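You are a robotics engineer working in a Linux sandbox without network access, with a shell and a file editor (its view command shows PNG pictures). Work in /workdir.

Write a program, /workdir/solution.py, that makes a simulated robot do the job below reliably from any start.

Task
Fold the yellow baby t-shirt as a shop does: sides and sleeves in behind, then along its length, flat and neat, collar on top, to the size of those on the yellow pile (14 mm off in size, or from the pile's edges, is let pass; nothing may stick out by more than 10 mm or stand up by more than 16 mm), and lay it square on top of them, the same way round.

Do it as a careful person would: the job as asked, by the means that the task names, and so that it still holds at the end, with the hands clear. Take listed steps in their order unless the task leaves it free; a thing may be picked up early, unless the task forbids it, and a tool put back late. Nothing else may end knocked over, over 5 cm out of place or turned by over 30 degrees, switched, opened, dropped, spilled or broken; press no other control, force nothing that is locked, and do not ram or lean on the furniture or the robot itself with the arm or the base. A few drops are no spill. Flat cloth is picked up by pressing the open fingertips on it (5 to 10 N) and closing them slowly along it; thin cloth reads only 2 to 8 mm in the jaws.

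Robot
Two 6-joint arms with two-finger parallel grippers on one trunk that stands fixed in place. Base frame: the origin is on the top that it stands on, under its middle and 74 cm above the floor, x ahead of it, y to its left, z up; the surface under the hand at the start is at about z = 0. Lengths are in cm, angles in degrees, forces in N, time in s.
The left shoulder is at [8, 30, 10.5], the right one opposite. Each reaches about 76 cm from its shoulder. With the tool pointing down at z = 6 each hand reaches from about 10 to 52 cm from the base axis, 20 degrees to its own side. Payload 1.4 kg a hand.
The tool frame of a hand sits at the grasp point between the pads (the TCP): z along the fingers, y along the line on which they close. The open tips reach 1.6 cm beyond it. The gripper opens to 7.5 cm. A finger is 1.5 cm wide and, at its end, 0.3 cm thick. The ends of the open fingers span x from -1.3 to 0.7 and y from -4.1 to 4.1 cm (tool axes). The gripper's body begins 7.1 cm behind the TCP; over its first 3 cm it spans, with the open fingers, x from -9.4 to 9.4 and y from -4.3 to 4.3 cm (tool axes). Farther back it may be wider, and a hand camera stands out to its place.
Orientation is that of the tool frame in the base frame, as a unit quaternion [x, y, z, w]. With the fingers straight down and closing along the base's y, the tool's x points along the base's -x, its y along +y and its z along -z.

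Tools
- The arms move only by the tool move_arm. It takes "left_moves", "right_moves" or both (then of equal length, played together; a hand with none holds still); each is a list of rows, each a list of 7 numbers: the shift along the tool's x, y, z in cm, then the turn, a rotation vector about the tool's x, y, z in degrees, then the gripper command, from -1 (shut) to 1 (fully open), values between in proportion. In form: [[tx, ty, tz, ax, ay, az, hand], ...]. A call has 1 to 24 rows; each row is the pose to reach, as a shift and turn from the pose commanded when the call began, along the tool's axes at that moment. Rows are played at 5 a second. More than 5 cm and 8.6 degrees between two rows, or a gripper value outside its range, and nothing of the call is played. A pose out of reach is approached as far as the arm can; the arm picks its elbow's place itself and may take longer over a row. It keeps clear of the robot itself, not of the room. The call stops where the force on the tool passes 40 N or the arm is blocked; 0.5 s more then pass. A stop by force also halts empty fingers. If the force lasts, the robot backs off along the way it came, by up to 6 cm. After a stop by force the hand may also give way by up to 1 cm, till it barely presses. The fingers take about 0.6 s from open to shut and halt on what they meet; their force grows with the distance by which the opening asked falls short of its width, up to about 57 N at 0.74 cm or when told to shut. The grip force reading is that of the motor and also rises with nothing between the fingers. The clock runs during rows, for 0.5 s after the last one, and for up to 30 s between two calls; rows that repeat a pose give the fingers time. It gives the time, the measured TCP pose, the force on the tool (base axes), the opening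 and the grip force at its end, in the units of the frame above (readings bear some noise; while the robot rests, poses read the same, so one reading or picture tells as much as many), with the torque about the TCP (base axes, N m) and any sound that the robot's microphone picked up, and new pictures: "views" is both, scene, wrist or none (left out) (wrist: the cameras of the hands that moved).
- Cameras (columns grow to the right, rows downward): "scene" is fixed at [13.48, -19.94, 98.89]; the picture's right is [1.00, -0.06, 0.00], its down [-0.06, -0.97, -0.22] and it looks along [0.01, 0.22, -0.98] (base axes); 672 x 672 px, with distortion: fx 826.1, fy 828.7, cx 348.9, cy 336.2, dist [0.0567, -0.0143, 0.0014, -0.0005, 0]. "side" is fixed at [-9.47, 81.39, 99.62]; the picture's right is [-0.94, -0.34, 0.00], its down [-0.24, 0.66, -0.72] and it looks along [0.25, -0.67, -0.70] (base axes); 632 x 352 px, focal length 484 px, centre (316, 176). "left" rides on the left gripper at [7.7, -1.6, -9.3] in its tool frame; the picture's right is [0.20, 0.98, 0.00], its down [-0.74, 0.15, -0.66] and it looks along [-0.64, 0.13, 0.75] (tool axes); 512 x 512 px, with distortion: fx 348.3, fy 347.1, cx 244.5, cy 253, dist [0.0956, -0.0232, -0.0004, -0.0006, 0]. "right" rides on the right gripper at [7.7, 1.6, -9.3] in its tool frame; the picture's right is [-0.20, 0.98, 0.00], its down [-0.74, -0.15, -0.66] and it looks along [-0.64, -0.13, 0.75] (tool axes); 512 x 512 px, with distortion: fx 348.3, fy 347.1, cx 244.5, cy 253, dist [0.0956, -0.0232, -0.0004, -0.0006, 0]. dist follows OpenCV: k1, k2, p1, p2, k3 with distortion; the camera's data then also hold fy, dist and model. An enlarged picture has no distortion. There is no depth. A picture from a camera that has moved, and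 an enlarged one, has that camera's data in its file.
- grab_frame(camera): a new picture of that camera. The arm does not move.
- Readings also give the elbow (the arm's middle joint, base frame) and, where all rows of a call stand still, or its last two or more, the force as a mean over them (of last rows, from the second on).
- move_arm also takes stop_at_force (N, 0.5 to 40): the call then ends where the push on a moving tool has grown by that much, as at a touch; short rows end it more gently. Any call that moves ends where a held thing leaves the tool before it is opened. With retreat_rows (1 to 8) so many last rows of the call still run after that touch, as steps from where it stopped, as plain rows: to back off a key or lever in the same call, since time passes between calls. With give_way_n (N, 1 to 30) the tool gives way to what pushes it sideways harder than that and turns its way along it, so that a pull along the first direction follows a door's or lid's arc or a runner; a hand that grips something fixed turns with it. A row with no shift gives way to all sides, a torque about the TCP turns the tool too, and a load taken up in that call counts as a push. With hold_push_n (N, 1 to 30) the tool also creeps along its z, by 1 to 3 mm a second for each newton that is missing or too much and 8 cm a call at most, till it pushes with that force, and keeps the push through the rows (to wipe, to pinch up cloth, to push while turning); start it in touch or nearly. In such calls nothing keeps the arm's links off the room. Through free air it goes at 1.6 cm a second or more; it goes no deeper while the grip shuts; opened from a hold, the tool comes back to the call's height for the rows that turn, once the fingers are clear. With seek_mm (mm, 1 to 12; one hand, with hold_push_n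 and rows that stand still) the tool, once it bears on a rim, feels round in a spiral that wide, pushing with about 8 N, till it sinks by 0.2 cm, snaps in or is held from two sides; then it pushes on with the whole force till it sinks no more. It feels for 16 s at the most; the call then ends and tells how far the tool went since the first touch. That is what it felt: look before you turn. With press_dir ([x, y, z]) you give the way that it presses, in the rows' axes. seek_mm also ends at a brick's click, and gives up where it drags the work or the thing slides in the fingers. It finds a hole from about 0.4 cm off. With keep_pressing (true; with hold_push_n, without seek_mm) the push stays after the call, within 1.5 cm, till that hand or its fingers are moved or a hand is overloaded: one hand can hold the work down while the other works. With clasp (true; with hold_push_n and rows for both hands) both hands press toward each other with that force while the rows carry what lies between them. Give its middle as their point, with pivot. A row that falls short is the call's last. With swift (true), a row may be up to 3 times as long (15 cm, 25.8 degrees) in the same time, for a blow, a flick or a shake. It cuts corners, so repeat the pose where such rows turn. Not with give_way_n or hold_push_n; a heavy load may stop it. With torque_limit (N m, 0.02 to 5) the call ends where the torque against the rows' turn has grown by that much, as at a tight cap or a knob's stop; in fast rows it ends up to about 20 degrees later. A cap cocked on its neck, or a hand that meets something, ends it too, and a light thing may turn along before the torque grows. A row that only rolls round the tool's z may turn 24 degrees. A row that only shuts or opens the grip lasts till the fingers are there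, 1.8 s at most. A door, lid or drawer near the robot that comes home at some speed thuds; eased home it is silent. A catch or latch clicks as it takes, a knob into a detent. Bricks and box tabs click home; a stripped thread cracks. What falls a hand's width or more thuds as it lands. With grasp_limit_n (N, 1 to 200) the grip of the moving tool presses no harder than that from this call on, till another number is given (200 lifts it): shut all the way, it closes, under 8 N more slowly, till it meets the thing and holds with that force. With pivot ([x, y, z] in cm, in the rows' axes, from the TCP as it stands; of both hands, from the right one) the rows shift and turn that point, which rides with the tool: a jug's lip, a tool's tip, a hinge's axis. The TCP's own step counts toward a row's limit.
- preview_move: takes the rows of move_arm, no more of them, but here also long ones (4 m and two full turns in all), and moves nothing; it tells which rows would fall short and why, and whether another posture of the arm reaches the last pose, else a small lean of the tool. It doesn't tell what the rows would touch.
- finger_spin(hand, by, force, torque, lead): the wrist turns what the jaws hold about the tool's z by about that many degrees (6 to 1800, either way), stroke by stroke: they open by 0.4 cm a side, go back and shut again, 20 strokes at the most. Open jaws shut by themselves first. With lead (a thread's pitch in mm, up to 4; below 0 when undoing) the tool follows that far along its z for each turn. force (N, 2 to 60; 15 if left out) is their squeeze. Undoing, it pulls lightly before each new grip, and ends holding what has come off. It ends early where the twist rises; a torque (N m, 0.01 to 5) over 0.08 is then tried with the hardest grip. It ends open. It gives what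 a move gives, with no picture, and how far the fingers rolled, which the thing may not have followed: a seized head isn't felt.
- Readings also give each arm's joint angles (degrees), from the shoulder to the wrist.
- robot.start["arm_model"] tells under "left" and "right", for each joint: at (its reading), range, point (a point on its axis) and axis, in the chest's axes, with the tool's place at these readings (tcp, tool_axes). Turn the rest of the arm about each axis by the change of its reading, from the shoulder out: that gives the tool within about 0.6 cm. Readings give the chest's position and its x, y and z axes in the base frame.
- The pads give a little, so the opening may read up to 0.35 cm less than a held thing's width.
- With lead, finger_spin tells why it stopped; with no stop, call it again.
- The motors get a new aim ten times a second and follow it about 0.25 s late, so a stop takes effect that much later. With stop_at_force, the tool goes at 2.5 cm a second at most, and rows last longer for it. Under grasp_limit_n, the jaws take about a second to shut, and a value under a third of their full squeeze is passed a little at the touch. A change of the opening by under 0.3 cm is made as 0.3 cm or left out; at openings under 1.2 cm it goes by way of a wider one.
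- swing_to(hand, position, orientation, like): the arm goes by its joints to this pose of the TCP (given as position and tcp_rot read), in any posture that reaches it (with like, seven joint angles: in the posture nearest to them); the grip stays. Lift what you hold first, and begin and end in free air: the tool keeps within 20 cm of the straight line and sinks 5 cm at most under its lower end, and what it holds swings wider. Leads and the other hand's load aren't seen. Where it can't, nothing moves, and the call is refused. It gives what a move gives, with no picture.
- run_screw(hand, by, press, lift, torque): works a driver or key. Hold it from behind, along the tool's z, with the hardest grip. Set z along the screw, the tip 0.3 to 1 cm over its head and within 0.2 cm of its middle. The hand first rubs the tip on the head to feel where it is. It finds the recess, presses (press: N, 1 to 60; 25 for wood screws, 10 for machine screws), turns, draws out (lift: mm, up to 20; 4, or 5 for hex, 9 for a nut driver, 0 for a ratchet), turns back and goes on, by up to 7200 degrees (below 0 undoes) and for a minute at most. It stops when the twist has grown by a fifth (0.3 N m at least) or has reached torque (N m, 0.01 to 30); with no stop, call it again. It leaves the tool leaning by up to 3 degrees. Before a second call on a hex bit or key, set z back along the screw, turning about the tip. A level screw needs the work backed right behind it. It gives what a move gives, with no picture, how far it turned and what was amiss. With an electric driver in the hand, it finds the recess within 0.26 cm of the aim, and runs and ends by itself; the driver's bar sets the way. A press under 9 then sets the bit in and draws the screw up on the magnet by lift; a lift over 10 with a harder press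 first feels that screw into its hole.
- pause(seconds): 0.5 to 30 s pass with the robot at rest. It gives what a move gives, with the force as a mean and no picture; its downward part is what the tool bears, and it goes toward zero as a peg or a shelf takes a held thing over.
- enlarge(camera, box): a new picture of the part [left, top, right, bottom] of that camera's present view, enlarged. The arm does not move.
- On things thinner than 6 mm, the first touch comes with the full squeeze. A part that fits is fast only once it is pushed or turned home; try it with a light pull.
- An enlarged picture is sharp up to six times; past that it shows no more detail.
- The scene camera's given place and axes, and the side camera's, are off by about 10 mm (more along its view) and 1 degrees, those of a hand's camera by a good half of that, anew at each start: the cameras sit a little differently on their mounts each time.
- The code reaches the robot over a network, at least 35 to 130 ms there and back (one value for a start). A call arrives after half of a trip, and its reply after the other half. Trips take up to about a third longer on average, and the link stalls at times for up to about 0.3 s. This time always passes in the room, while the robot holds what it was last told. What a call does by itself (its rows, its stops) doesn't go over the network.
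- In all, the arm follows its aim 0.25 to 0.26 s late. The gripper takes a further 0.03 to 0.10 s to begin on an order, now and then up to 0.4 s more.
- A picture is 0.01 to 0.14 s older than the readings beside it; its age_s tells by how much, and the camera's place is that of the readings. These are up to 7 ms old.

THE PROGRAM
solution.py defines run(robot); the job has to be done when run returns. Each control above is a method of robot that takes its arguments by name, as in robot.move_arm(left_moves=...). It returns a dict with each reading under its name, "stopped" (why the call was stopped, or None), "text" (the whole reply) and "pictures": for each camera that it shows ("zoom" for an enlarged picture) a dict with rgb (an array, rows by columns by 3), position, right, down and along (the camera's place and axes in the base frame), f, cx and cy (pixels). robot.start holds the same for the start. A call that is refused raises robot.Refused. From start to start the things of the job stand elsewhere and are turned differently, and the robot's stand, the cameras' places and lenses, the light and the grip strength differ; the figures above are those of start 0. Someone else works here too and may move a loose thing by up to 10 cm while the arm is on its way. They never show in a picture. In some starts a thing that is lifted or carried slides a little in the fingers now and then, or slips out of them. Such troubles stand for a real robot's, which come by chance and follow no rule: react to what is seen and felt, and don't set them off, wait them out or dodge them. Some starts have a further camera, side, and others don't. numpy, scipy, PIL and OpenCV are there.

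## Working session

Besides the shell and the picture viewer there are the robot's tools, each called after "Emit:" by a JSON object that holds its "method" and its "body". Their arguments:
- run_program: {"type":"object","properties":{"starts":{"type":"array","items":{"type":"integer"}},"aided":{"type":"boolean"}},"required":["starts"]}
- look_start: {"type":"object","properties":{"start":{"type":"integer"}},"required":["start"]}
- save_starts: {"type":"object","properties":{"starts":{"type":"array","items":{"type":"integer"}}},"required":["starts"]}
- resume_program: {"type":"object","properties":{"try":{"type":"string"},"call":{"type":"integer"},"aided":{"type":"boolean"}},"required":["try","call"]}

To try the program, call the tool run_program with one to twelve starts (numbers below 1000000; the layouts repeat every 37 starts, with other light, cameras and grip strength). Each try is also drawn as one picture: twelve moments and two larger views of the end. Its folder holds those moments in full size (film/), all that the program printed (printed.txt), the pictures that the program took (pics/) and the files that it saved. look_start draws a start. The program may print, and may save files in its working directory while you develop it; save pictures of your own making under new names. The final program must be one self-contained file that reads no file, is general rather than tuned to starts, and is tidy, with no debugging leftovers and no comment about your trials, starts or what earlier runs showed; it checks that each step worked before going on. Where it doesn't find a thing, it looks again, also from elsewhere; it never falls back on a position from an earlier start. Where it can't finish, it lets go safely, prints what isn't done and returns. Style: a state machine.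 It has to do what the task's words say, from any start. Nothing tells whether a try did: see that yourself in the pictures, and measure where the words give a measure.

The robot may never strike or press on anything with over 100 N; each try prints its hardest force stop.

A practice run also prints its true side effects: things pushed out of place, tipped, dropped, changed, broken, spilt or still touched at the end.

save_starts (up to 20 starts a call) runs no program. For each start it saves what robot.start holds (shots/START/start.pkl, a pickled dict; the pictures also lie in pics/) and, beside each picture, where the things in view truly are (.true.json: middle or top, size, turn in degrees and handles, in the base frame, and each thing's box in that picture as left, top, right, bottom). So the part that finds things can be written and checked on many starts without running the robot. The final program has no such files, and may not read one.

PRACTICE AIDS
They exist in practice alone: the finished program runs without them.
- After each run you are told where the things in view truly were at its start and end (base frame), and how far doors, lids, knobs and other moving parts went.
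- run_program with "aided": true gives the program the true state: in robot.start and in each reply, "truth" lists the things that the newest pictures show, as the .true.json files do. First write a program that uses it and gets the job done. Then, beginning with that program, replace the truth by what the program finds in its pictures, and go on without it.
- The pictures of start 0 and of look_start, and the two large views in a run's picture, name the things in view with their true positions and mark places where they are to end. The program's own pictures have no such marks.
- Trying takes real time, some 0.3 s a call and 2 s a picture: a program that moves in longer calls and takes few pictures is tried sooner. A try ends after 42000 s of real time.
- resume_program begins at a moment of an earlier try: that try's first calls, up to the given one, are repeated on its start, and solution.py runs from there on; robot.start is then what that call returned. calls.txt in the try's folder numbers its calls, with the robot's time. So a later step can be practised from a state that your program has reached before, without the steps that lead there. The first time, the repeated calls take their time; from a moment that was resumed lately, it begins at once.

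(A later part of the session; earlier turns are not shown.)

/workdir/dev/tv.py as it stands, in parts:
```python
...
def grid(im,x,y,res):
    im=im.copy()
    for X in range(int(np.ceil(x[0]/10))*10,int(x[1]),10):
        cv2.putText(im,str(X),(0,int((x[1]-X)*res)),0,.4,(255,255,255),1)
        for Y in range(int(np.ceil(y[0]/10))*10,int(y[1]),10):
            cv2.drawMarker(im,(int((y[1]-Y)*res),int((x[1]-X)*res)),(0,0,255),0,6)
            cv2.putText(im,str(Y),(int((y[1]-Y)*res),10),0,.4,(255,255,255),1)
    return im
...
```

Emit:
{"method": "run_program", "body": {"starts": [0,26,33,28,31,36,20,27,17,23], "aided": true}}

```text
start 0: the program ran to its end; ended at 281 s after 133 calls; force stops 0; side effects: none; picture: runs/080_start0/film.png
truly, at the start (base frame, cm): yellow baby t-shirt middle [20.5, 1.5, 1.7], its own corners (two of the hem, then the upper outer ends) [[21.0, 5.8, 0.2], [18.4, 2.6, 0.2], [28.9, -4.2, 0.2], [13.4, -1.0, 1.2]], the middle of its top edge [16.7, 9.4, 0.3], 35% lying open; folded baby t-shirt middle [22.5, -26.2, 5.0], turned -89.0 degrees; folded baby t-shirt middle [22.9, -26.9, 3.0], turned -88.0 degrees; folded baby t-shirt middle [23.2, -26.4, 1.0], turned -91.0 degrees; aloe sample pack middle [5.5, 54.5, 1.2], turned -86.0 degrees
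truly, at the end (base frame, cm): yellow baby t-shirt middle [32.6, 3.1, 0.6], its own corners (two of the hem, then the upper outer ends) [[39.8, -9.8, 0.2], [39.8, 15.6, 0.1], [28.7, 22.7, 1.4], [27.0, -16.7, 1.7]], the middle of its top edge [34.4, 2.5, 0.7], 58% lying open; folded baby t-shirt middle [22.2, -30.2, 5.0], turned -87.0 degrees; folded baby t-shirt middle [22.7, -30.6, 3.0], turned -86.0 degrees; folded baby t-shirt middle [23.2, -30.2, 1.0], turned -88.0 degrees; aloe sample pack middle [5.5, 54.5, 1.2], turned -86.0 degrees
truly, parts that move: teal sample box left front ear turns from 90 (shut) to 0 (open) degrees: -0 at the start, -0 to -0 on the way, -0 at the end

start 26: the program ran to its end; ended at 222 s after 89 calls; force stops 0; side effects: none; picture: runs/080_start26/film.png
truly, at the start (base frame, cm): yellow baby t-shirt middle [17.4, -3.2, 1.7], its own corners (two of the hem, then the upper outer ends) [[19.2, 0.7, 0.2], [15.7, -1.6, 0.2], [23.7, -11.2, 0.2], [9.8, -3.4, 1.2]], the middle of its top edge [16.2, 5.4, 0.3], 34% lying open; folded baby t-shirt middle [27.4, -26.9, 5.0], turned -111.0 degrees; folded baby t-shirt middle [27.3, -28.5, 3.0], turned -110.0 degrees; folded baby t-shirt middle [28.0, -28.0, 1.0], turned -112.0 degrees
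truly, at the end (base frame, cm): yellow baby t-shirt middle [27.9, 7.9, 1.2], its own corners (two of the hem, then the upper outer ends) [[37.7, 8.5, 0.5], [29.9, -3.4, 0.5], [21.1, 6.5, 0.7], [31.4, 8.9, 1.5]], the middle of its top edge [36.6, 3.6, 0.4], 35% lying open; folded baby t-shirt middle [27.4, -31.9, 5.0], turned -110.0 degrees; folded baby t-shirt middle [27.3, -33.4, 3.0], turned -109.0 degrees; folded baby t-shirt middle [28.0, -32.8, 1.0], turned -112.0 degrees
truly, parts that move: teal sample box inner wall turns from 90 (shut) to 0 (open) degrees: -0 at the start, -0 to -0 on the way, -0 at the end; teal sample box front wall turns from 90 (shut) to 0 (open) degrees: -0 at the start, -0 to -0 on the way, -0 at the end; teal sample box left side turns from 90 (shut) to 0 (open) degrees: 0 at the start, 0 to 0 on the way, 0 at the end

start 33: the program ran to its end; ended at 290 s after 122 calls; force stops 0; side effects: none; picture: runs/080_start33/film.png
truly, at the start (base frame, cm): yellow baby t-shirt middle [19.8, -1.3, 1.7], its own corners (two of the hem, then the upper outer ends) [[22.7, 1.9, 0.2], [18.7, 0.8, 0.2], [23.5, -10.8, 0.2], [12.5, 0.7, 1.2]], the middle of its top edge [21.2, 7.3, 0.3], 34% lying open; folded baby t-shirt middle [30.9, -31.1, 5.0], turned -118.0 degrees; folded baby t-shirt middle [30.6, -32.2, 3.0], turned -117.0 degrees; folded baby t-shirt middle [31.4, -31.8, 1.0], turned -120.0 degrees
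truly, at the end (base frame, cm): yellow baby t-shirt middle [32.4, 1.4, 0.6], its own corners (two of the hem, then the upper outer ends) [[38.6, 3.5, 0.2], [24.0, 20.8, 0.4], [48.0, 11.9, 0.7], [27.6, -15.2, 1.2]], the middle of its top edge [41.7, -8.9, 0.2], 69% lying open; folded baby t-shirt middle [30.8, -32.8, 5.0], turned -118.0 degrees; folded baby t-shirt middle [30.4, -34.0, 3.0], turned -117.0 degrees; folded baby t-shirt middle [31.2, -33.5, 1.0], turned -120.0 degrees; camomile sample pack middle [24.5, 54.5, 1.2], turned -88.0 degrees
truly, parts that move: teal sample box right front ear turns from 90 (shut) to 0 (open) degrees: -0 at the start, -0 to -0 on the way, -0 at the end; teal sample box right side turns from 90 (shut) to 0 (open) degrees: 0 at the start, 0 to 0 on the way, 0 at the end; teal sample box inner wall turns from 90 (shut) to 0 (open) degrees: -0 at the start, -0 to -0 on the way, -0 at the end; teal sample box wall top turns from 90 (shut) to 0 (open) degrees: -0 at the start, -0 to -0 on the way, -0 at the end; teal sample box front wall turns from 90 (shut) to 0 (open) degrees: -0 at the start, -0 to -0 on the way, -0 at the end; teal sample box left front ear turns from 90 (shut) to 0 (open) degrees: -0 at the start, -0 to -0 on the way, -0 at the end; teal sample box left side turns from 90 (shut) to 0 (open) degrees: 0 at the start, 0 to 0 on the way, 0 at the end
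TROUBLE spread stopped in row 3 (right hand): the held thing left the tool; the commanded pose

start 28: the program ran to its end; ended at 185 s after 81 calls; force stops 0; side effects: none; picture: runs/080_start28/film.png
truly, at the start (base frame, cm): yellow baby t-shirt middle [16.7, 2.3, 1.7], its own corners (two of the hem, then the upper outer ends) [[14.9, -1.6, 0.2], [18.4, 0.6, 0.2], [10.6, 10.4, 0.2], [24.3, 2.4, 1.2]], the middle of its top edge [17.8, -6.4, 0.3], 34% lying open; folded baby t-shirt middle [25.1, 26.4, 5.0], turned 75.0 degrees; folded baby t-shirt middle [25.2, 28.0, 3.0], turned 76.0 degrees; folded baby t-shirt middle [24.5, 27.5, 1.0], turned 74.0 degrees
truly, at the end (base frame, cm): yellow baby t-shirt middle [27.8, -5.3, 1.2], its own corners (two of the hem, then the upper outer ends) [[17.6, -8.3, 0.8], [20.8, 2.8, 0.7], [32.6, -3.6, 0.6], [30.8, -8.9, 0.5]], the middle of its top edge [19.5, -5.1, 0.7], 31% lying open; folded baby t-shirt middle [25.2, 31.1, 5.0], turned 78.0 degrees; folded baby t-shirt middle [25.2, 32.7, 3.0], turned 79.0 degrees; folded baby t-shirt middle [24.5, 32.2, 1.0], turned 76.0 degrees

start 31: the program ran to its end; ended at 243 s after 108 calls; force stops 0; side effects: tee pile was pushed out of place; picture: runs/080_start31/film.png
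truly, at the start (base frame, cm): yellow baby t-shirt middle [21.0, 4.8, 1.7], its own corners (two of the hem, then the upper outer ends) [[22.4, 8.9, 0.2], [19.2, 6.3, 0.2], [27.9, -2.6, 0.2], [13.5, 4.0, 1.2]], the middle of its top edge [19.0, 13.4, 0.3], 35% lying open; folded baby t-shirt middle [30.5, -24.1, 5.0], turned -99.0 degrees; folded baby t-shirt middle [30.5, -25.4, 3.0], turned -98.0 degrees; folded baby t-shirt middle [31.1, -25.1, 1.0], turned -101.0 degrees; camomile sample pack middle [24.5, 54.5, 1.2], turned -88.0 degrees; rose sample pack middle [15.0, 54.5, 1.2], turned -95.0 degrees
truly, at the end (base frame, cm): yellow baby t-shirt middle [26.8, 5.2, 1.1], its own corners (two of the hem, then the upper outer ends) [[35.2, 3.4, 0.6], [34.6, -2.4, 1.6], [28.1, 1.9, 0.5], [24.1, 8.7, 1.0]], the middle of its top edge [34.3, 3.5, 1.1], 35% lying open; folded baby t-shirt middle [30.7, -29.8, 5.0], turned -103.0 degrees; folded baby t-shirt middle [30.7, -31.3, 3.0], turned -102.0 degrees; folded baby t-shirt middle [31.3, -30.7, 1.0], turned -104.0 degrees; camomile sample pack middle [24.5, 54.5, 1.2], turned -88.0 degrees; rose sample pack middle [15.0, 54.5, 1.2], turned -95.0 degrees
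truly, parts that move: teal sample box inner wall turns from 90 (shut) to 0 (open) degrees: -0 at the start, -0 to -0 on the way, -0 at the end; teal sample box front wall turns from 90 (shut) to 0 (open) degrees: -0 at the start, -0 to -0 on the way, -0 at the end; teal sample box right front ear turns from 90 (shut) to 0 (open) degrees: -0 at the start, -0 to -0 on the way, -0 at the end
TROUBLE fold_length the fingers do not get hold of the cloth

start 36: the program ran to its end; ended at 283 s after 130 calls; force stops 0; side effects: none; picture: runs/080_start36/film.png
truly, at the start (base frame, cm): yellow baby t-shirt middle [17.8, -1.2, 1.7], its own corners (two of the hem, then the upper outer ends) [[14.4, -3.8, 0.2], [18.5, -3.5, 0.2], [16.1, 8.8, 0.2], [24.6, -4.6, 1.2]], the middle of its top edge [14.7, -9.4, 0.3], 35% lying open; folded baby t-shirt middle [25.9, 29.5, 5.0], turned 98.0 degrees; folded baby t-shirt middle [25.5, 29.7, 3.0], turned 100.0 degrees; folded baby t-shirt middle [25.0, 29.0, 1.0], turned 97.0 degrees; aloe sample pack middle [29.5, -49.5, 1.2], turned 94.0 degrees; rose sample pack middle [20.0, -49.5, 1.2], turned 85.0 degrees; camomile sample pack middle [10.5, -49.5, 1.2], turned 92.0 degrees; teal sample box inner wall middle [20.0, -63.2, 0.2], turned to -0.0 degrees (shut 90.0, open 0.0); teal sample box left front ear middle [32.6, -68.6, 0.2], turned to -0.0 degrees (shut 90.0, open 0.0); teal sample box wall top middle [20.0, -65.9, 0.2], turned to -0.0 degrees (shut 90.0, open 0.0)
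truly, at the end (base frame, cm): yellow baby t-shirt middle [23.0, -2.6, 0.6], its own corners (two of the hem, then the upper outer ends) [[33.7, -15.5, 0.2], [34.7, 10.5, 0.1], [18.7, 16.8, 1.7], [17.5, -22.1, 1.6]], the middle of its top edge [22.9, -3.2, 0.6], 67% lying open; folded baby t-shirt middle [25.8, 31.0, 5.0], turned 98.0 degrees; folded baby t-shirt middle [25.3, 31.2, 3.0], turned 99.0 degrees; folded baby t-shirt middle [24.9, 30.5, 1.0], turned 97.0 degrees; aloe sample pack middle [29.5, -49.5, 1.2], turned 94.0 degrees; rose sample pack middle [20.0, -49.5, 1.2], turned 85.0 degrees; camomile sample pack middle [10.5, -49.5, 1.2], turned 92.0 degrees; teal sample box left front ear middle [32.6, -68.6, 0.2], turned to -0.0 degrees (shut 90.0, open 0.0)
truly, parts that move: teal sample box inner wall turns from 90 (shut) to 0 (open) degrees: -0 at the start, -0 to -0 on the way, -0 at the end; teal sample box left front ear turns from 90 (shut) to 0 (open) degrees: -0 at the start, -0 to -0 on the way, -0 at the end; teal sample box wall top turns from 90 (shut) to 0 (open) degrees: -0 at the start, -0 to -0 on the way, -0 at the end; teal sample box front wall turns from 90 (shut) to 0 (open) degrees: -0 at the start, -0 to -0 on the way, -0 at the end; teal sample box right front ear turns from 90 (shut) to 0 (open) degrees: -0 at the start, -0 to -0 on the way, -0 at the end; teal sample box right side turns from 90 (shut) to 0 (open) degrees: 0 at the start, 0 to 0 on the way, 0 at the end; teal sample box left side turns from 90 (shut) to 0 (open) degrees: 0 at the start, 0 to 0 on the way, 0 at the end

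start 20: the program ran to its end; ended at 106 s after 53 calls; force stops 0; side effects: tee pile was pushed out of place; picture: runs/080_start20/film.png
truly, at the start (base frame, cm): yellow baby t-shirt middle [20.2, 13.7, 1.7], its own corners (two of the hem, then the upper outer ends) [[20.9, 18.0, 0.2], [18.2, 14.9, 0.2], [28.3, 7.6, 0.2], [13.0, 11.5, 1.2]], the middle of its top edge [16.8, 21.8, 0.3], 35% lying open; folded baby t-shirt middle [23.5, -17.6, 5.0], turned -109.0 degrees; folded baby t-shirt middle [23.4, -19.2, 3.0], turned -108.0 degrees; folded baby t-shirt middle [24.1, -18.7, 1.0], turned -111.0 degrees
truly, at the end (base frame, cm): yellow baby t-shirt middle [35.9, 2.4, 0.5], its own corners (two of the hem, then the upper outer ends) [[52.0, -8.9, 0.2], [48.7, 16.4, 0.5], [26.9, 21.2, 0.7], [33.8, -18.0, 0.9]], the middle of its top edge [37.8, 2.9, 0.2], 69% lying open; folded baby t-shirt middle [23.0, -32.0, 5.0], turned -108.0 degrees; folded baby t-shirt middle [22.9, -33.6, 3.0], turned -107.0 degrees; folded baby t-shirt middle [23.6, -33.0, 1.0], turned -110.0 degrees
truly, parts that move: teal sample box inner wall turns from 90 (shut) to 0 (open) degrees: -0 at the start, -0 to -0 on the way, -0 at the end; teal sample box front wall turns from 90 (shut) to 0 (open) degrees: -0 at the start, -0 to -0 on the way, -0 at the end
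TROUBLE turn_over the fingers do not get hold of the cloth
TROUBLE turn_over the shirt has been moved
TROUBLE turn_over the shirt has been moved

start 27: the program ran to its end; ended at 278 s after 119 calls; force stops 0; side effects: tee pile was pushed out of place; picture: runs/080_start27/film.png
truly, at the start (base frame, cm): yellow baby t-shirt middle [17.8, 2.9, 1.7], its own corners (two of the hem, then the upper outer ends) [[21.2, 5.6, 0.2], [17.1, 5.1, 0.2], [19.8, -7.1, 0.2], [11.0, 6.1, 1.2]], the middle of its top edge [20.7, 11.2, 0.3], 35% lying open; folded baby t-shirt middle [31.0, -23.9, 5.0], turned -124.0 degrees; folded baby t-shirt middle [30.6, -24.7, 3.0], turned -123.0 degrees; folded baby t-shirt middle [31.4, -24.3, 1.0], turned -125.0 degrees
truly, at the end (base frame, cm): yellow baby t-shirt middle [32.1, 2.0, 0.6], its own corners (two of the hem, then the upper outer ends) [[46.9, -10.7, 0.2], [46.6, 15.3, 1.0], [27.7, 21.4, 0.6], [27.2, -18.1, 1.3]], the middle of its top edge [33.8, 1.7, 0.6], 70% lying open; folded baby t-shirt middle [30.8, -33.1, 5.0], turned -123.0 degrees; folded baby t-shirt middle [30.4, -33.9, 3.0], turned -122.0 degrees; folded baby t-shirt middle [31.2, -33.5, 1.0], turned -125.0 degrees; camomile sample pack middle [24.5, 54.5, 1.2], turned -88.0 degrees
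truly, parts that move: teal sample box left front ear turns from 90 (shut) to 0 (open) degrees: -0 at the start, -0 to -0 on the way, -0 at the end; teal sample box left side turns from 90 (shut) to 0 (open) degrees: 0 at the start, 0 to 0 on the way, 0 at the end

start 17: the program ran to its end; ended at 136 s after 64 calls; force stops 3, the hardest at 69 N; side effects: tee pile was pushed out of place; picture: runs/080_start17/film.png
truly, at the start (base frame, cm): yellow baby t-shirt middle [17.0, -0.8, 1.7], its own corners (two of the hem, then the upper outer ends) [[19.2, 3.0, 0.2], [15.5, 1.0, 0.2], [22.5, -9.3, 0.2], [9.5, -0.3, 1.2]], the middle of its top edge [16.7, 8.0, 0.3], 35% lying open; folded baby t-shirt middle [31.4, -22.9, 5.0], turned -54.0 degrees; folded baby t-shirt middle [31.8, -23.6, 3.0], turned -53.0 degrees; folded baby t-shirt middle [31.9, -22.8, 1.0], turned -56.0 degrees; camomile sample pack middle [24.5, 54.5, 1.2], turned -88.0 degrees
truly, at the end (base frame, cm): yellow baby t-shirt middle [30.0, 3.7, 0.9], its own corners (two of the hem, then the upper outer ends) [[15.3, -0.1, 0.6], [13.9, 10.4, 2.1], [32.1, 10.4, 3.4], [40.4, 3.0, 1.4]], the middle of its top edge [45.5, 3.4, 0.4], 59% lying open; folded baby t-shirt middle [31.8, -33.6, 5.0], turned -63.0 degrees; folded baby t-shirt middle [32.2, -34.0, 3.0], turned -62.0 degrees; folded baby t-shirt middle [32.4, -32.9, 1.0], turned -65.0 degrees; camomile sample pack middle [24.5, 54.5, 1.2], turned -88.0 degrees
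truly, parts that move: teal sample box inner wall turns from 90 (shut) to 0 (open) degrees: -0 at the start, -0 to -0 on the way, -0 at the end; teal sample box front wall turns from 90 (shut) to 0 (open) degrees: -0 at the start, -0 to -0 on the way, -0 at the end
TROUBLE fold_length stopped in row 1 (right hand): the force on the tool passed its limit at 60 N (t
TROUBLE fold_length stopped in row 1 (right hand): the force on the tool passed its limit at 69 N (t
TROUBLE fold_length stopped in row 1 (right hand): the force on the tool passed its limit at 65 N (t

start 23: the program ran to its end; ended at 169 s after 70 calls; force stops 0; side effects: none; picture: runs/080_start23/film.png
truly, at the start (base frame, cm): yellow baby t-shirt middle [20.3, 1.3, 1.7], its own corners (two of the hem, then the upper outer ends) [[18.5, -2.6, 0.2], [22.0, -0.4, 0.2], [14.2, 9.4, 0.2], [27.9, 1.4, 1.2]], the middle of its top edge [21.4, -7.4, 0.3], 34% lying open; folded baby t-shirt middle [24.9, 32.3, 5.0], turned 100.0 degrees; folded baby t-shirt middle [24.5, 32.4, 3.0], turned 101.0 degrees; folded baby t-shirt middle [24.1, 31.7, 1.0], turned 99.0 degrees
truly, at the end (base frame, cm): yellow baby t-shirt middle [28.7, -5.0, 1.2], its own corners (two of the hem, then the upper outer ends) [[20.4, -10.8, 0.5], [18.9, 1.6, 1.7], [32.4, 2.2, 1.0], [32.0, -6.4, 0.5]], the middle of its top edge [20.3, -7.8, 0.8], 32% lying open; folded baby t-shirt middle [24.9, 32.3, 5.0], turned 100.0 degrees; folded baby t-shirt middle [24.5, 32.4, 3.0], turned 101.0 degrees; folded baby t-shirt middle [24.1, 31.7, 1.0], turned 99.0 degrees
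```

```bash
cd /workdir && cat dev/sum.py dev/last.py dev/row.py; python3 dev/sum.py 080
```

```text
import sys,glob,re
for r in sorted(glob.glob(f'/workdir/runs/{sys.argv[1]}*'),key=lambda r:(int(r.split("start")[-1].split("_")[0]),r)):
    o=[]
    for l in open(r+'/log.txt'):
        w=l.split()
        if l.startswith('STATE'): o.append(f'>{w[1][:7]}@{w[3]}')
        elif l.startswith('DETOUR'): m=re.search(r'(left|right) hand.*\(row \d+: ([^;]*)',l); o.append('D:'+(m.group(1)[0]+m.group(2)[-12:] if m else ''))
        elif l.startswith('PINCH') and w[2]!='1': o.append('P'+w[2])
        elif l.startswith('OFFSET') and '-o' in sys.argv: o.append(re.sub(r'\s+',',',l[12:].strip()))
        elif l.startswith('TROUBLE'): o.append('!'+l[8:50].strip())
        elif l.startswith('NOTE'): o.append(l[5:].strip())
        elif re.match(r'\w*Error',l): o.append(l[:100].strip())
    print(r.split('start')[-1],*[x for i,x in enumerate(o) if i==0 or x!=o[i-1]])
import sys,glob,os,cv2,numpy as np
# last.py RUN N : the last N looks of each start
T=[]; n=int(sys.argv[2]); s=int(os.environ.get('S',230))
for r in sorted(glob.glob(f'/workdir/runs/{sys.argv[1]}*'),key=lambda r:(int(r.split("start")[-1].split("_")[0]),r)):
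    F=sorted(glob.glob(r+'/'+os.environ.get('G','p*')+'.jpg'))[-n:]
    for f in F: im=cv2.resize(cv2.imread(f),(s,s),interpolation=cv2.INTER_AREA); cv2.putText(im,r.split("start")[-1]+os.path.basename(f)[:-4],(3,16),0,.55,(0,0,255),2); T.append(im)
    T+=[np.zeros((s,s,3),np.uint8)]*(n-len(F))
c=min(len(T),int(os.environ.get('C',6))); T+=[0*T[0]]*(-len(T)%c)
cv2.imwrite('/workdir/tmp/a.jpg',np.vstack([np.hstack(T[i:i+c]) for i in range(0,len(T),c)]),[1,92])
import sys,cv2,numpy as np,glob,os
# row.py RUN names... : the pictures that exist, side by side
T=[]
for r in sorted(glob.glob(f'/workdir/runs/{sys.argv[1]}*'),key=lambda r:(int(r.split("start")[-1].split("_")[0]),r)):
    for n in sys.argv[2:]:
        if os.path.exists(f'{r}/{n}.jpg'):
            s=int(os.environ.get('S',380)); im=cv2.resize(cv2.imread(f'{r}/{n}.jpg'),(s,s),interpolation=cv2.INTER_AREA); cv2.putText(im,r.split("/")[-1].replace("_start","-")+n,(4,20),0,.7,(0,0,255),2); T.append(im)
T=T or [np.zeros((20,20,3),np.uint8)]; c=min(len(T),int(os.environ.get('C',4))); T+=[0*T[0]]*(-len(T)%c)
cv2.imwrite('/workdir/tmp/a.jpg',np.vstack([np.hstack(T[i:i+c]) for i in range(0,len(T),c)]),[1,92])
0 >survey@0 >survey@3 >look_ov@8 rect 0.68 >spread@9 >look_ov@11 rect 0.57 >spread@13 >look_ov@21 rect 0.94 >turn_ov@23 >look_ov@32 flat [0.0, 0.0, 0.8, 1.0, 1.0, 1.0, 1.0, 1.0] [15.4 19.9] 796 >spread@34 >look_ov@42 flat [1.0, 1.0, 0.7, 0.8, 0.0, 0.0, 0.0, 0.0] [12.7 12.6] 586 >spread@44 >look_ov@52 flat [1.0, 1.0, 0.8, 0.8, 0.0, 0.0, 0.0, 0.0] [13.2 13.2] 592 >spread@54 >look_ov@62 flat [1.0, 1.0, 0.8, 0.8, 0.0, 0.0, 0.0, 0.0] [13. 13.] 633 >spread@64 >look_ov@72 flat [1.0, 1.0, 0.8, 0.8, 0.0, 0.0, 0.0, 0.0] [13.  13.2] 637 >spread@74 >look_ov@82 flat [1.0, 1.0, 0.9, 0.8, 0.0, 0.0, 0.0, 0.0] [12.9 13.1] 636 >spread@84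 >look_ov@92 flat [1.0, 1.0, 0.8, 0.8, 0.0, 0.0, 0.0, 0.0] [12.9 13. ] 638 >spread@94 >look_ov@102 flat [1.0, 1.0, 0.8, 0.8, 0.0, 0.0, 0.0, 0.0] [13.1 13.1] 607 >spread@104 >look_ov@112 flat [1.0, 1.0, 0.8, 0.8, 0.0, 0.0, 0.0, 0.0] [13.2 13. ] 642 >spread@114 >look_ov@122 flat [1.0, 1.0, 0.9, 0.8, 0.0, 0.0, 0.0, 0.0] [13.  13.2] 637 >spread@124
17 >survey@0 >survey@4 >look_ov@7 rect 0.71 >spread@8 >look_ov@10 rect 0.62 >spread@12 >look_ov@20 rect 0.94 >turn_ov@22 >look_ov@31 flat [0.9, 1.0, 0.9, 1.0, 1.0, 1.0, 1.0, 1.0] [15.7 16.9] 820 >fold_si@34 >check_s@41 l [np.float64(9.0), np.float64(8.4), np.float64(8.3), np.float64(9.9), np.float64(9.8)] >fold_si@43 >check_s@50 r [np.float64(7.7), np.float64(8.1), np.float64(8.2), np.float64(8.2), np.float64(8.2)] l [np.float64(7.9), np.float64(8.0), np.float64(9.0), np.float64(10.4), np.float64(10.4)] >fold_le@52 !stopped in row 1 (right hand): the force o >fold_le@56 !stopped in row 1 (right hand): the force o >fold_le@60 !stopped in row 1 (right hand): the force o
20 >survey@0 >survey@4 >look_ov@7 rect 0.68 >spread@8 >look_ov@10 rect 0.56 >spread@12 >look_ov@20 flat [1.0, 0.9, 0.7, 0.8, 0.0, 0.0, 0.0, 0.0] [12.6 13. ] 606 >spread@23 >look_ov@31 rect 1.0 >turn_ov@33 P9 !the fingers do not get hold of the cloth >turn_ov@47 !the shirt has been moved >turn_ov@50 !the shirt has been moved
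23 >survey@0 >look_ov@3 rect 0.53 >spread@4 >look_ov@6 rect 0.57 >spread@8 >look_ov@16 rect 1.0 >turn_ov@18 >look_ov@27 flat [1.0, 1.0, 1.0, 1.0, 1.0, 1.0, 1.0, 1.0] [20.  20.6] 939 >fold_si@29 >check_s@36 l [np.float64(8.7), np.float64(8.5), np.float64(8.2), np.float64(8.7), np.float64(8.9)] >fold_si@38 >check_s@45 l [np.float64(8.5), np.float64(8.2), np.float64(7.8), np.float64(8.1), np.float64(8.3)] r [np.float64(8.3), np.float64(8.1), np.float64(7.9), np.float64(8.1), np.float64(8.1)] >fold_le@47 >press@57 K [19.  16.5] 172 >turn_pa@63 K [19.2 16.8] 174 >turn_pa@67 K [19.2 16.9] 189 >fetch_p@69
26 >survey@0 >survey@3 >look_ov@6 rect 0.75 >spread@7 >look_ov@9 rect 0.69 >spread@11 >look_ov@19 rect 0.97 >turn_ov@22 D:lhe other arm >look_ov@32 flat [1.0, 1.0, 1.0, 1.0, 1.0, 1.0, 0.9, 1.0] [18.6 16.4] 867 >fold_si@35 >check_s@42 r [np.float64(6.5), np.float64(7.1), np.float64(7.6), np.float64(8.2), np.float64(8.3)] >fold_si@45 >check_s@52 l [np.float64(8.0), np.float64(7.9), np.float64(8.1), np.float64(8.4), np.float64(8.5)] r [np.float64(8.0), np.float64(8.0), np.float64(7.9), np.float64(8.3), np.float64(8.3)] >fold_le@54 P9 >press@72 K [22.3 17.5] 168 >turn_pa@78 K [22.3 18. ] 167 >turn_pa@82 K [22.1 17.9] 268 >turn_pa@86 K [22.1 18. ] 334 >fetch_p@88
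27 >survey@0 >survey@3 >look_ov@6 rect 0.72 >spread@7 >look_ov@9 rect 0.62 >spread@11 >look_ov@19 rect 0.91 >turn_ov@21 >look_ov@30 flat [0.8, 1.0, 0.0, 1.0, 0.0, 0.2, 0.2, 0.8] [ 8.9 15.2] 629 >spread@32 >look_ov@34 flat [1.0, 0.4, 1.0, 0.0, 0.6, 0.0, 1.0, 0.2] [14.1  9.8] 604 >spread@36 >look_ov@44 flat [1.0, 1.0, 1.0, 0.9, 0.0, 0.0, 0.0, 0.0] [12.4 12.9] 588 >spread@46 >look_ov@54 flat [1.0, 1.0, 0.9, 0.7, 0.0, 0.0, 0.0, 0.0] [12.7 12.9] 602 >spread@56 >look_ov@64 flat [1.0, 1.0, 1.0, 0.8, 0.0, 0.0, 0.0, 0.0] [13.1 12.6] 590 >spread@66 >look_ov@74 flat [1.0, 1.0, 0.9, 0.8, 0.0, 0.0, 0.0, 0.0] [13.  12.9] 637 >spread@76 >look_ov@84 flat [1.0, 1.0, 0.9, 0.8, 0.0, 0.0, 0.0, 0.0] [13.2 12.8] 612 >spread@86 >look_ov@94 flat [1.0, 1.0, 0.8, 0.8, 0.0, 0.0, 0.0, 0.0] [13. 13.] 638 >spread@96 >look_ov@104 flat [1.0, 1.0, 0.9, 0.8, 0.0, 0.0, 0.0, 0.0] [13.1 13. ] 654 >spread@106 >look_ov@108 flat [1.0, 1.0, 0.9, 0.8, 0.0, 0.0, 0.0, 0.0] [13.  12.9] 652 >spread@110
28 >survey@0 >survey@3 >look_ov@6 rect 0.54 >spread@7 >look_ov@9 rect 0.56 >spread@11 >look_ov@19 rect 0.99 >turn_ov@21 >look_ov@30 flat [1.0, 1.0, 1.0, 1.0, 1.0, 1.0, 1.0, 1.0] [20.4 20.4] 948 >fold_si@32 >check_s@39 l [np.float64(7.4), np.float64(7.5), np.float64(7.8), np.float64(8.2), np.float64(8.2)] >fold_si@41 >check_s@48 l [np.float64(8.0), np.float64(8.1), np.float64(7.8), np.float64(7.9), np.float64(7.9)] r [np.float64(8.2), np.float64(8.0), np.float64(7.6), np.float64(7.8), np.float64(7.9)] >fold_le@50 P9 >press@68 K [18.8 16.9] 177 >turn_pa@74 K [18.7 17.1] 175 >turn_pa@78 K [18.5 17.3] 169 >fetch_p@80
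31 >survey@0 >survey@5 >look_ov@10 rect 0.68 >spread@11 >look_ov@13 rect 0.56 >spread@15 >look_ov@23 rect 1.0 >turn_ov@25 >look_ov@34 flat [1.0, 1.0, 1.0, 1.0, 1.0, 1.0, 1.0, 1.0] [16.6 17. ] 888 >fold_si@36 >check_s@43 l [np.float64(7.7), np.float64(8.1), np.float64(8.6), np.float64(9.4), np.float64(10.3)] >fold_si@45 P5 >check_s@56 l [np.float64(5.5), np.float64(6.9), np.float64(8.2), np.float64(9.2), np.float64(10.2)] r [np.float64(7.8), np.float64(8.0), np.float64(8.0), np.float64(8.3), np.float64(8.5)] >fold_le@58 P9 !the fingers do not get hold of the cloth >fold_le@73 P5 >press@87 K [20. 18.] 179 >turn_pa@92 K [20.4 18.1] 177 >turn_pa@96 K [20.9 18.7] 251 >turn_pa@100 K [21.  17.7] 318 >turn_pa@105 K [20.9 17.7] 342 >fetch_p@107
33 >survey@0 >survey@3 >look_ov@6 rect 0.72 >spread@7 >look_ov@9 rect 0.68 >spread@11 >look_ov@19 rect 0.91 >turn_ov@22 >look_ov@31 flat [0.7, 1.0, 0.0, 1.0, 0.4, 1.0, 1.0, 1.0] [13.2 14.8] 734 >spread@33 >look_ov@35 flat [0.6, 1.0, 0.0, 1.0, 0.0, 0.7, 0.3, 1.0] [ 9.2 18.3] 641 >spread@37 >look_ov@45 flat [0.4, 0.0, 1.0, 0.1, 1.0, 1.0, 1.0, 1.0] [20.5 17.1] 663 >spread@48 >look_ov@49 flat [1.0, 1.0, 0.5, 0.5, 0.0, 0.0, 0.0, 0.0] [13.8 12.3] 655 >spread@52 >look_ov@60 flat [1.0, 1.0, 0.5, 0.5, 0.0, 0.0, 0.0, 0.0] [14.1 12.5] 677 >spread@63 >look_ov@71 flat [1.0, 1.0, 0.5, 0.5, 0.0, 0.0, 0.0, 0.0] [14.2 12.4] 680 >spread@74 >look_ov@82 flat [1.0, 1.0, 0.6, 0.4, 0.0, 0.0, 0.0, 0.0] [13.7 11.9] 646 >spread@85 >look_ov@93 flat [1.0, 0.9, 0.6, 0.4, 0.0, 0.0, 0.0, 0.0] [13.7 11.3] 647 >spread@96 >look_ov@97 flat [1.0, 0.9, 0.5, 0.4, 0.0, 0.0, 0.0, 0.0] [13.2 11.4] 637 >spread@100 >look_ov@108 flat [1.0, 0.9, 0.6, 0.4, 0.0, 0.0, 0.0, 0.0] [13.9 12.5] 666 >spread@111 P5 !stopped in row 3 (right hand): the held th
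36 >survey@0 >survey@3 >look_ov@6 rect 0.56 >spread@7 >look_ov@9 rect 0.57 >spread@11 >look_ov@19 rect 0.84 >turn_ov@21 >look_ov@29 flat [1.0, 0.8, 1.0, 0.1, 1.0, 1.0, 1.0, 1.0] [17.7 13.6] 805 >spread@31 >look_ov@39 flat [1.0, 1.0, 0.9, 0.6, 0.0, 0.0, 0.0, 0.0] [12.7 11.2] 478 >spread@41 >look_ov@49 flat [1.0, 0.9, 0.9, 0.8, 0.0, 0.0, 0.0, 0.0] [13.8 12.2] 525 >spread@51 >look_ov@59 flat [1.0, 1.0, 0.9, 0.9, 0.0, 0.0, 0.0, 0.0] [13.2 12.8] 613 >spread@61 >look_ov@69 flat [1.0, 1.0, 0.9, 0.9, 0.0, 0.0, 0.0, 0.0] [13.1 13. ] 677 >spread@71 >look_ov@79 flat [1.0, 1.0, 0.9, 0.9, 0.0, 0.0, 0.0, 0.0] [13.1 13.2] 555 >spread@81 >look_ov@89 flat [1.0, 1.0, 0.9, 0.9, 0.0, 0.0, 0.0, 0.0] [13.2 13. ] 680 >spread@91 >look_ov@99 flat [1.0, 1.0, 0.9, 0.9, 0.0, 0.0, 0.0, 0.0] [12.9 13.3] 627 >spread@101 >look_ov@109 flat [1.0, 1.0, 0.9, 0.9, 0.0, 0.0, 0.0, 0.0] [13.3 13.3] 566 >spread@111 >look_ov@119 flat [1.0, 1.0, 0.9, 0.9, 0.0, 0.0, 0.0, 0.0] [13.2 13.1] 674 >spread@121
```

```bash
cd /workdir && cat > dev/grid.py <<'E'
import sys,glob,os,cv2,numpy as np
# grid.py RUN start:first-last ... : chosen looks
T=[]; s=int(os.environ.get('S',250))
for a in sys.argv[2:]:
    k,r=a.split(':'); 
    for part in r.split(','):
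        lo,hi=(part.split('-')+[part])[:2] if '-' in part else (part,part)
        for i in range(int(lo),int(hi)+1):
            f=f'/workdir/runs/{sys.argv[1]}_start{k}/p{i:02d}.jpg'
            im=cv2.resize(cv2.imread(f),(s,s),interpolation=cv2.INTER_AREA) if os.path.exists(f) else np.zeros((s,s,3),np.uint8)
            cv2.putText(im,f'{k}p{i}',(3,16),0,.55,(0,0,255),2); T.append(im)
c=min(len(T),int(os.environ.get('C',6))); T+=[0*T[0]]*(-len(T)%c)
cv2.imwrite('/workdir/tmp/a.jpg',np.vstack([np.hstack(T[i:i+c]) for i in range(0,len(T),c)]),[1,92])
E
S=260 C=6 python3 dev/grid.py 080 0:2-7 17:2-7 20:2-7 27:2-7 33:2-7 36:2-7
```

```text
(no output)
```

View /workdir/tmp/a.jpg

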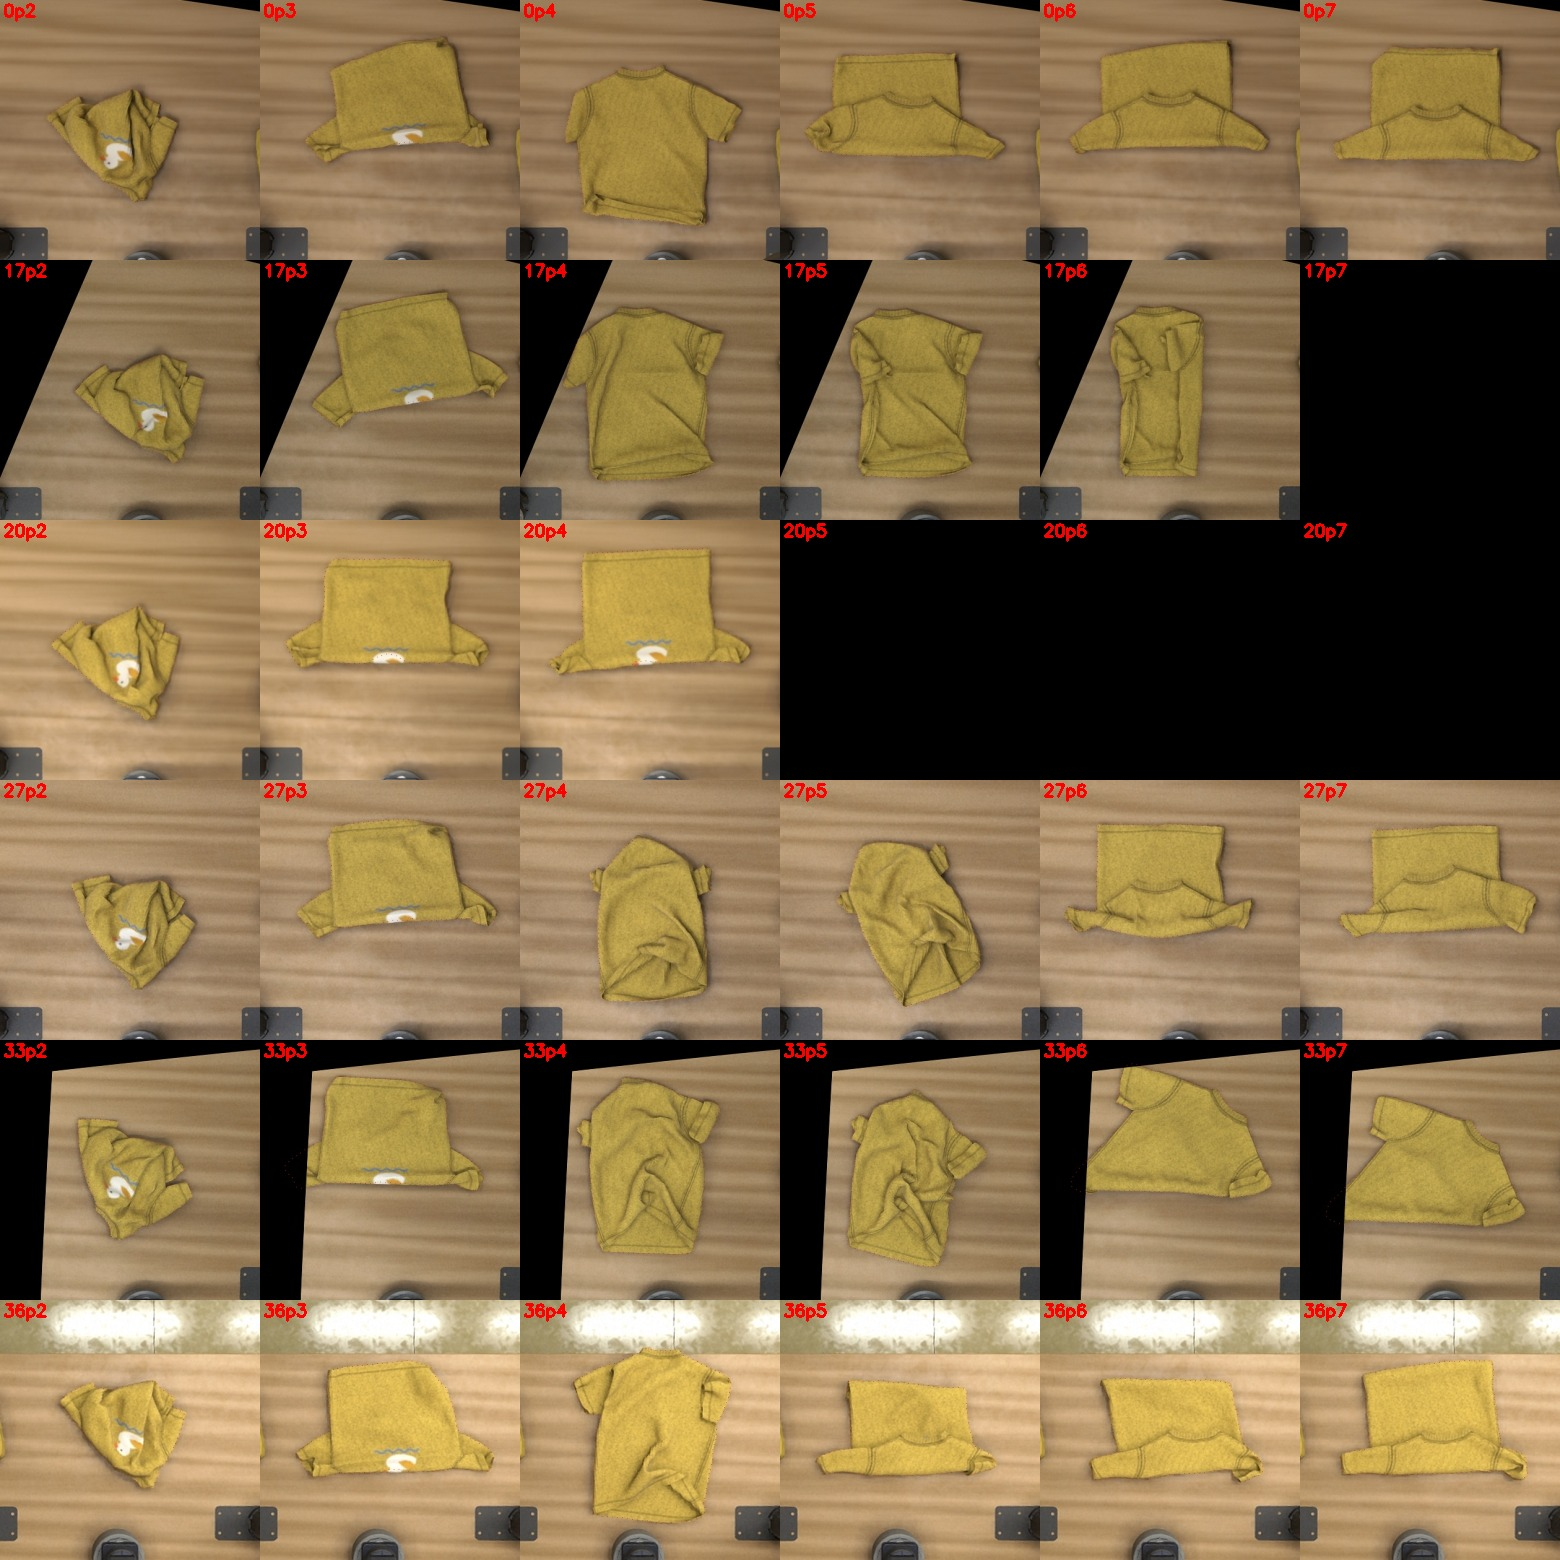

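```bash
cd /workdir && S=260 C=6 python3 dev/grid.py 080 23:3-8 26:3-8 28:3-8 31:3-8
```

```text
(no output)
```

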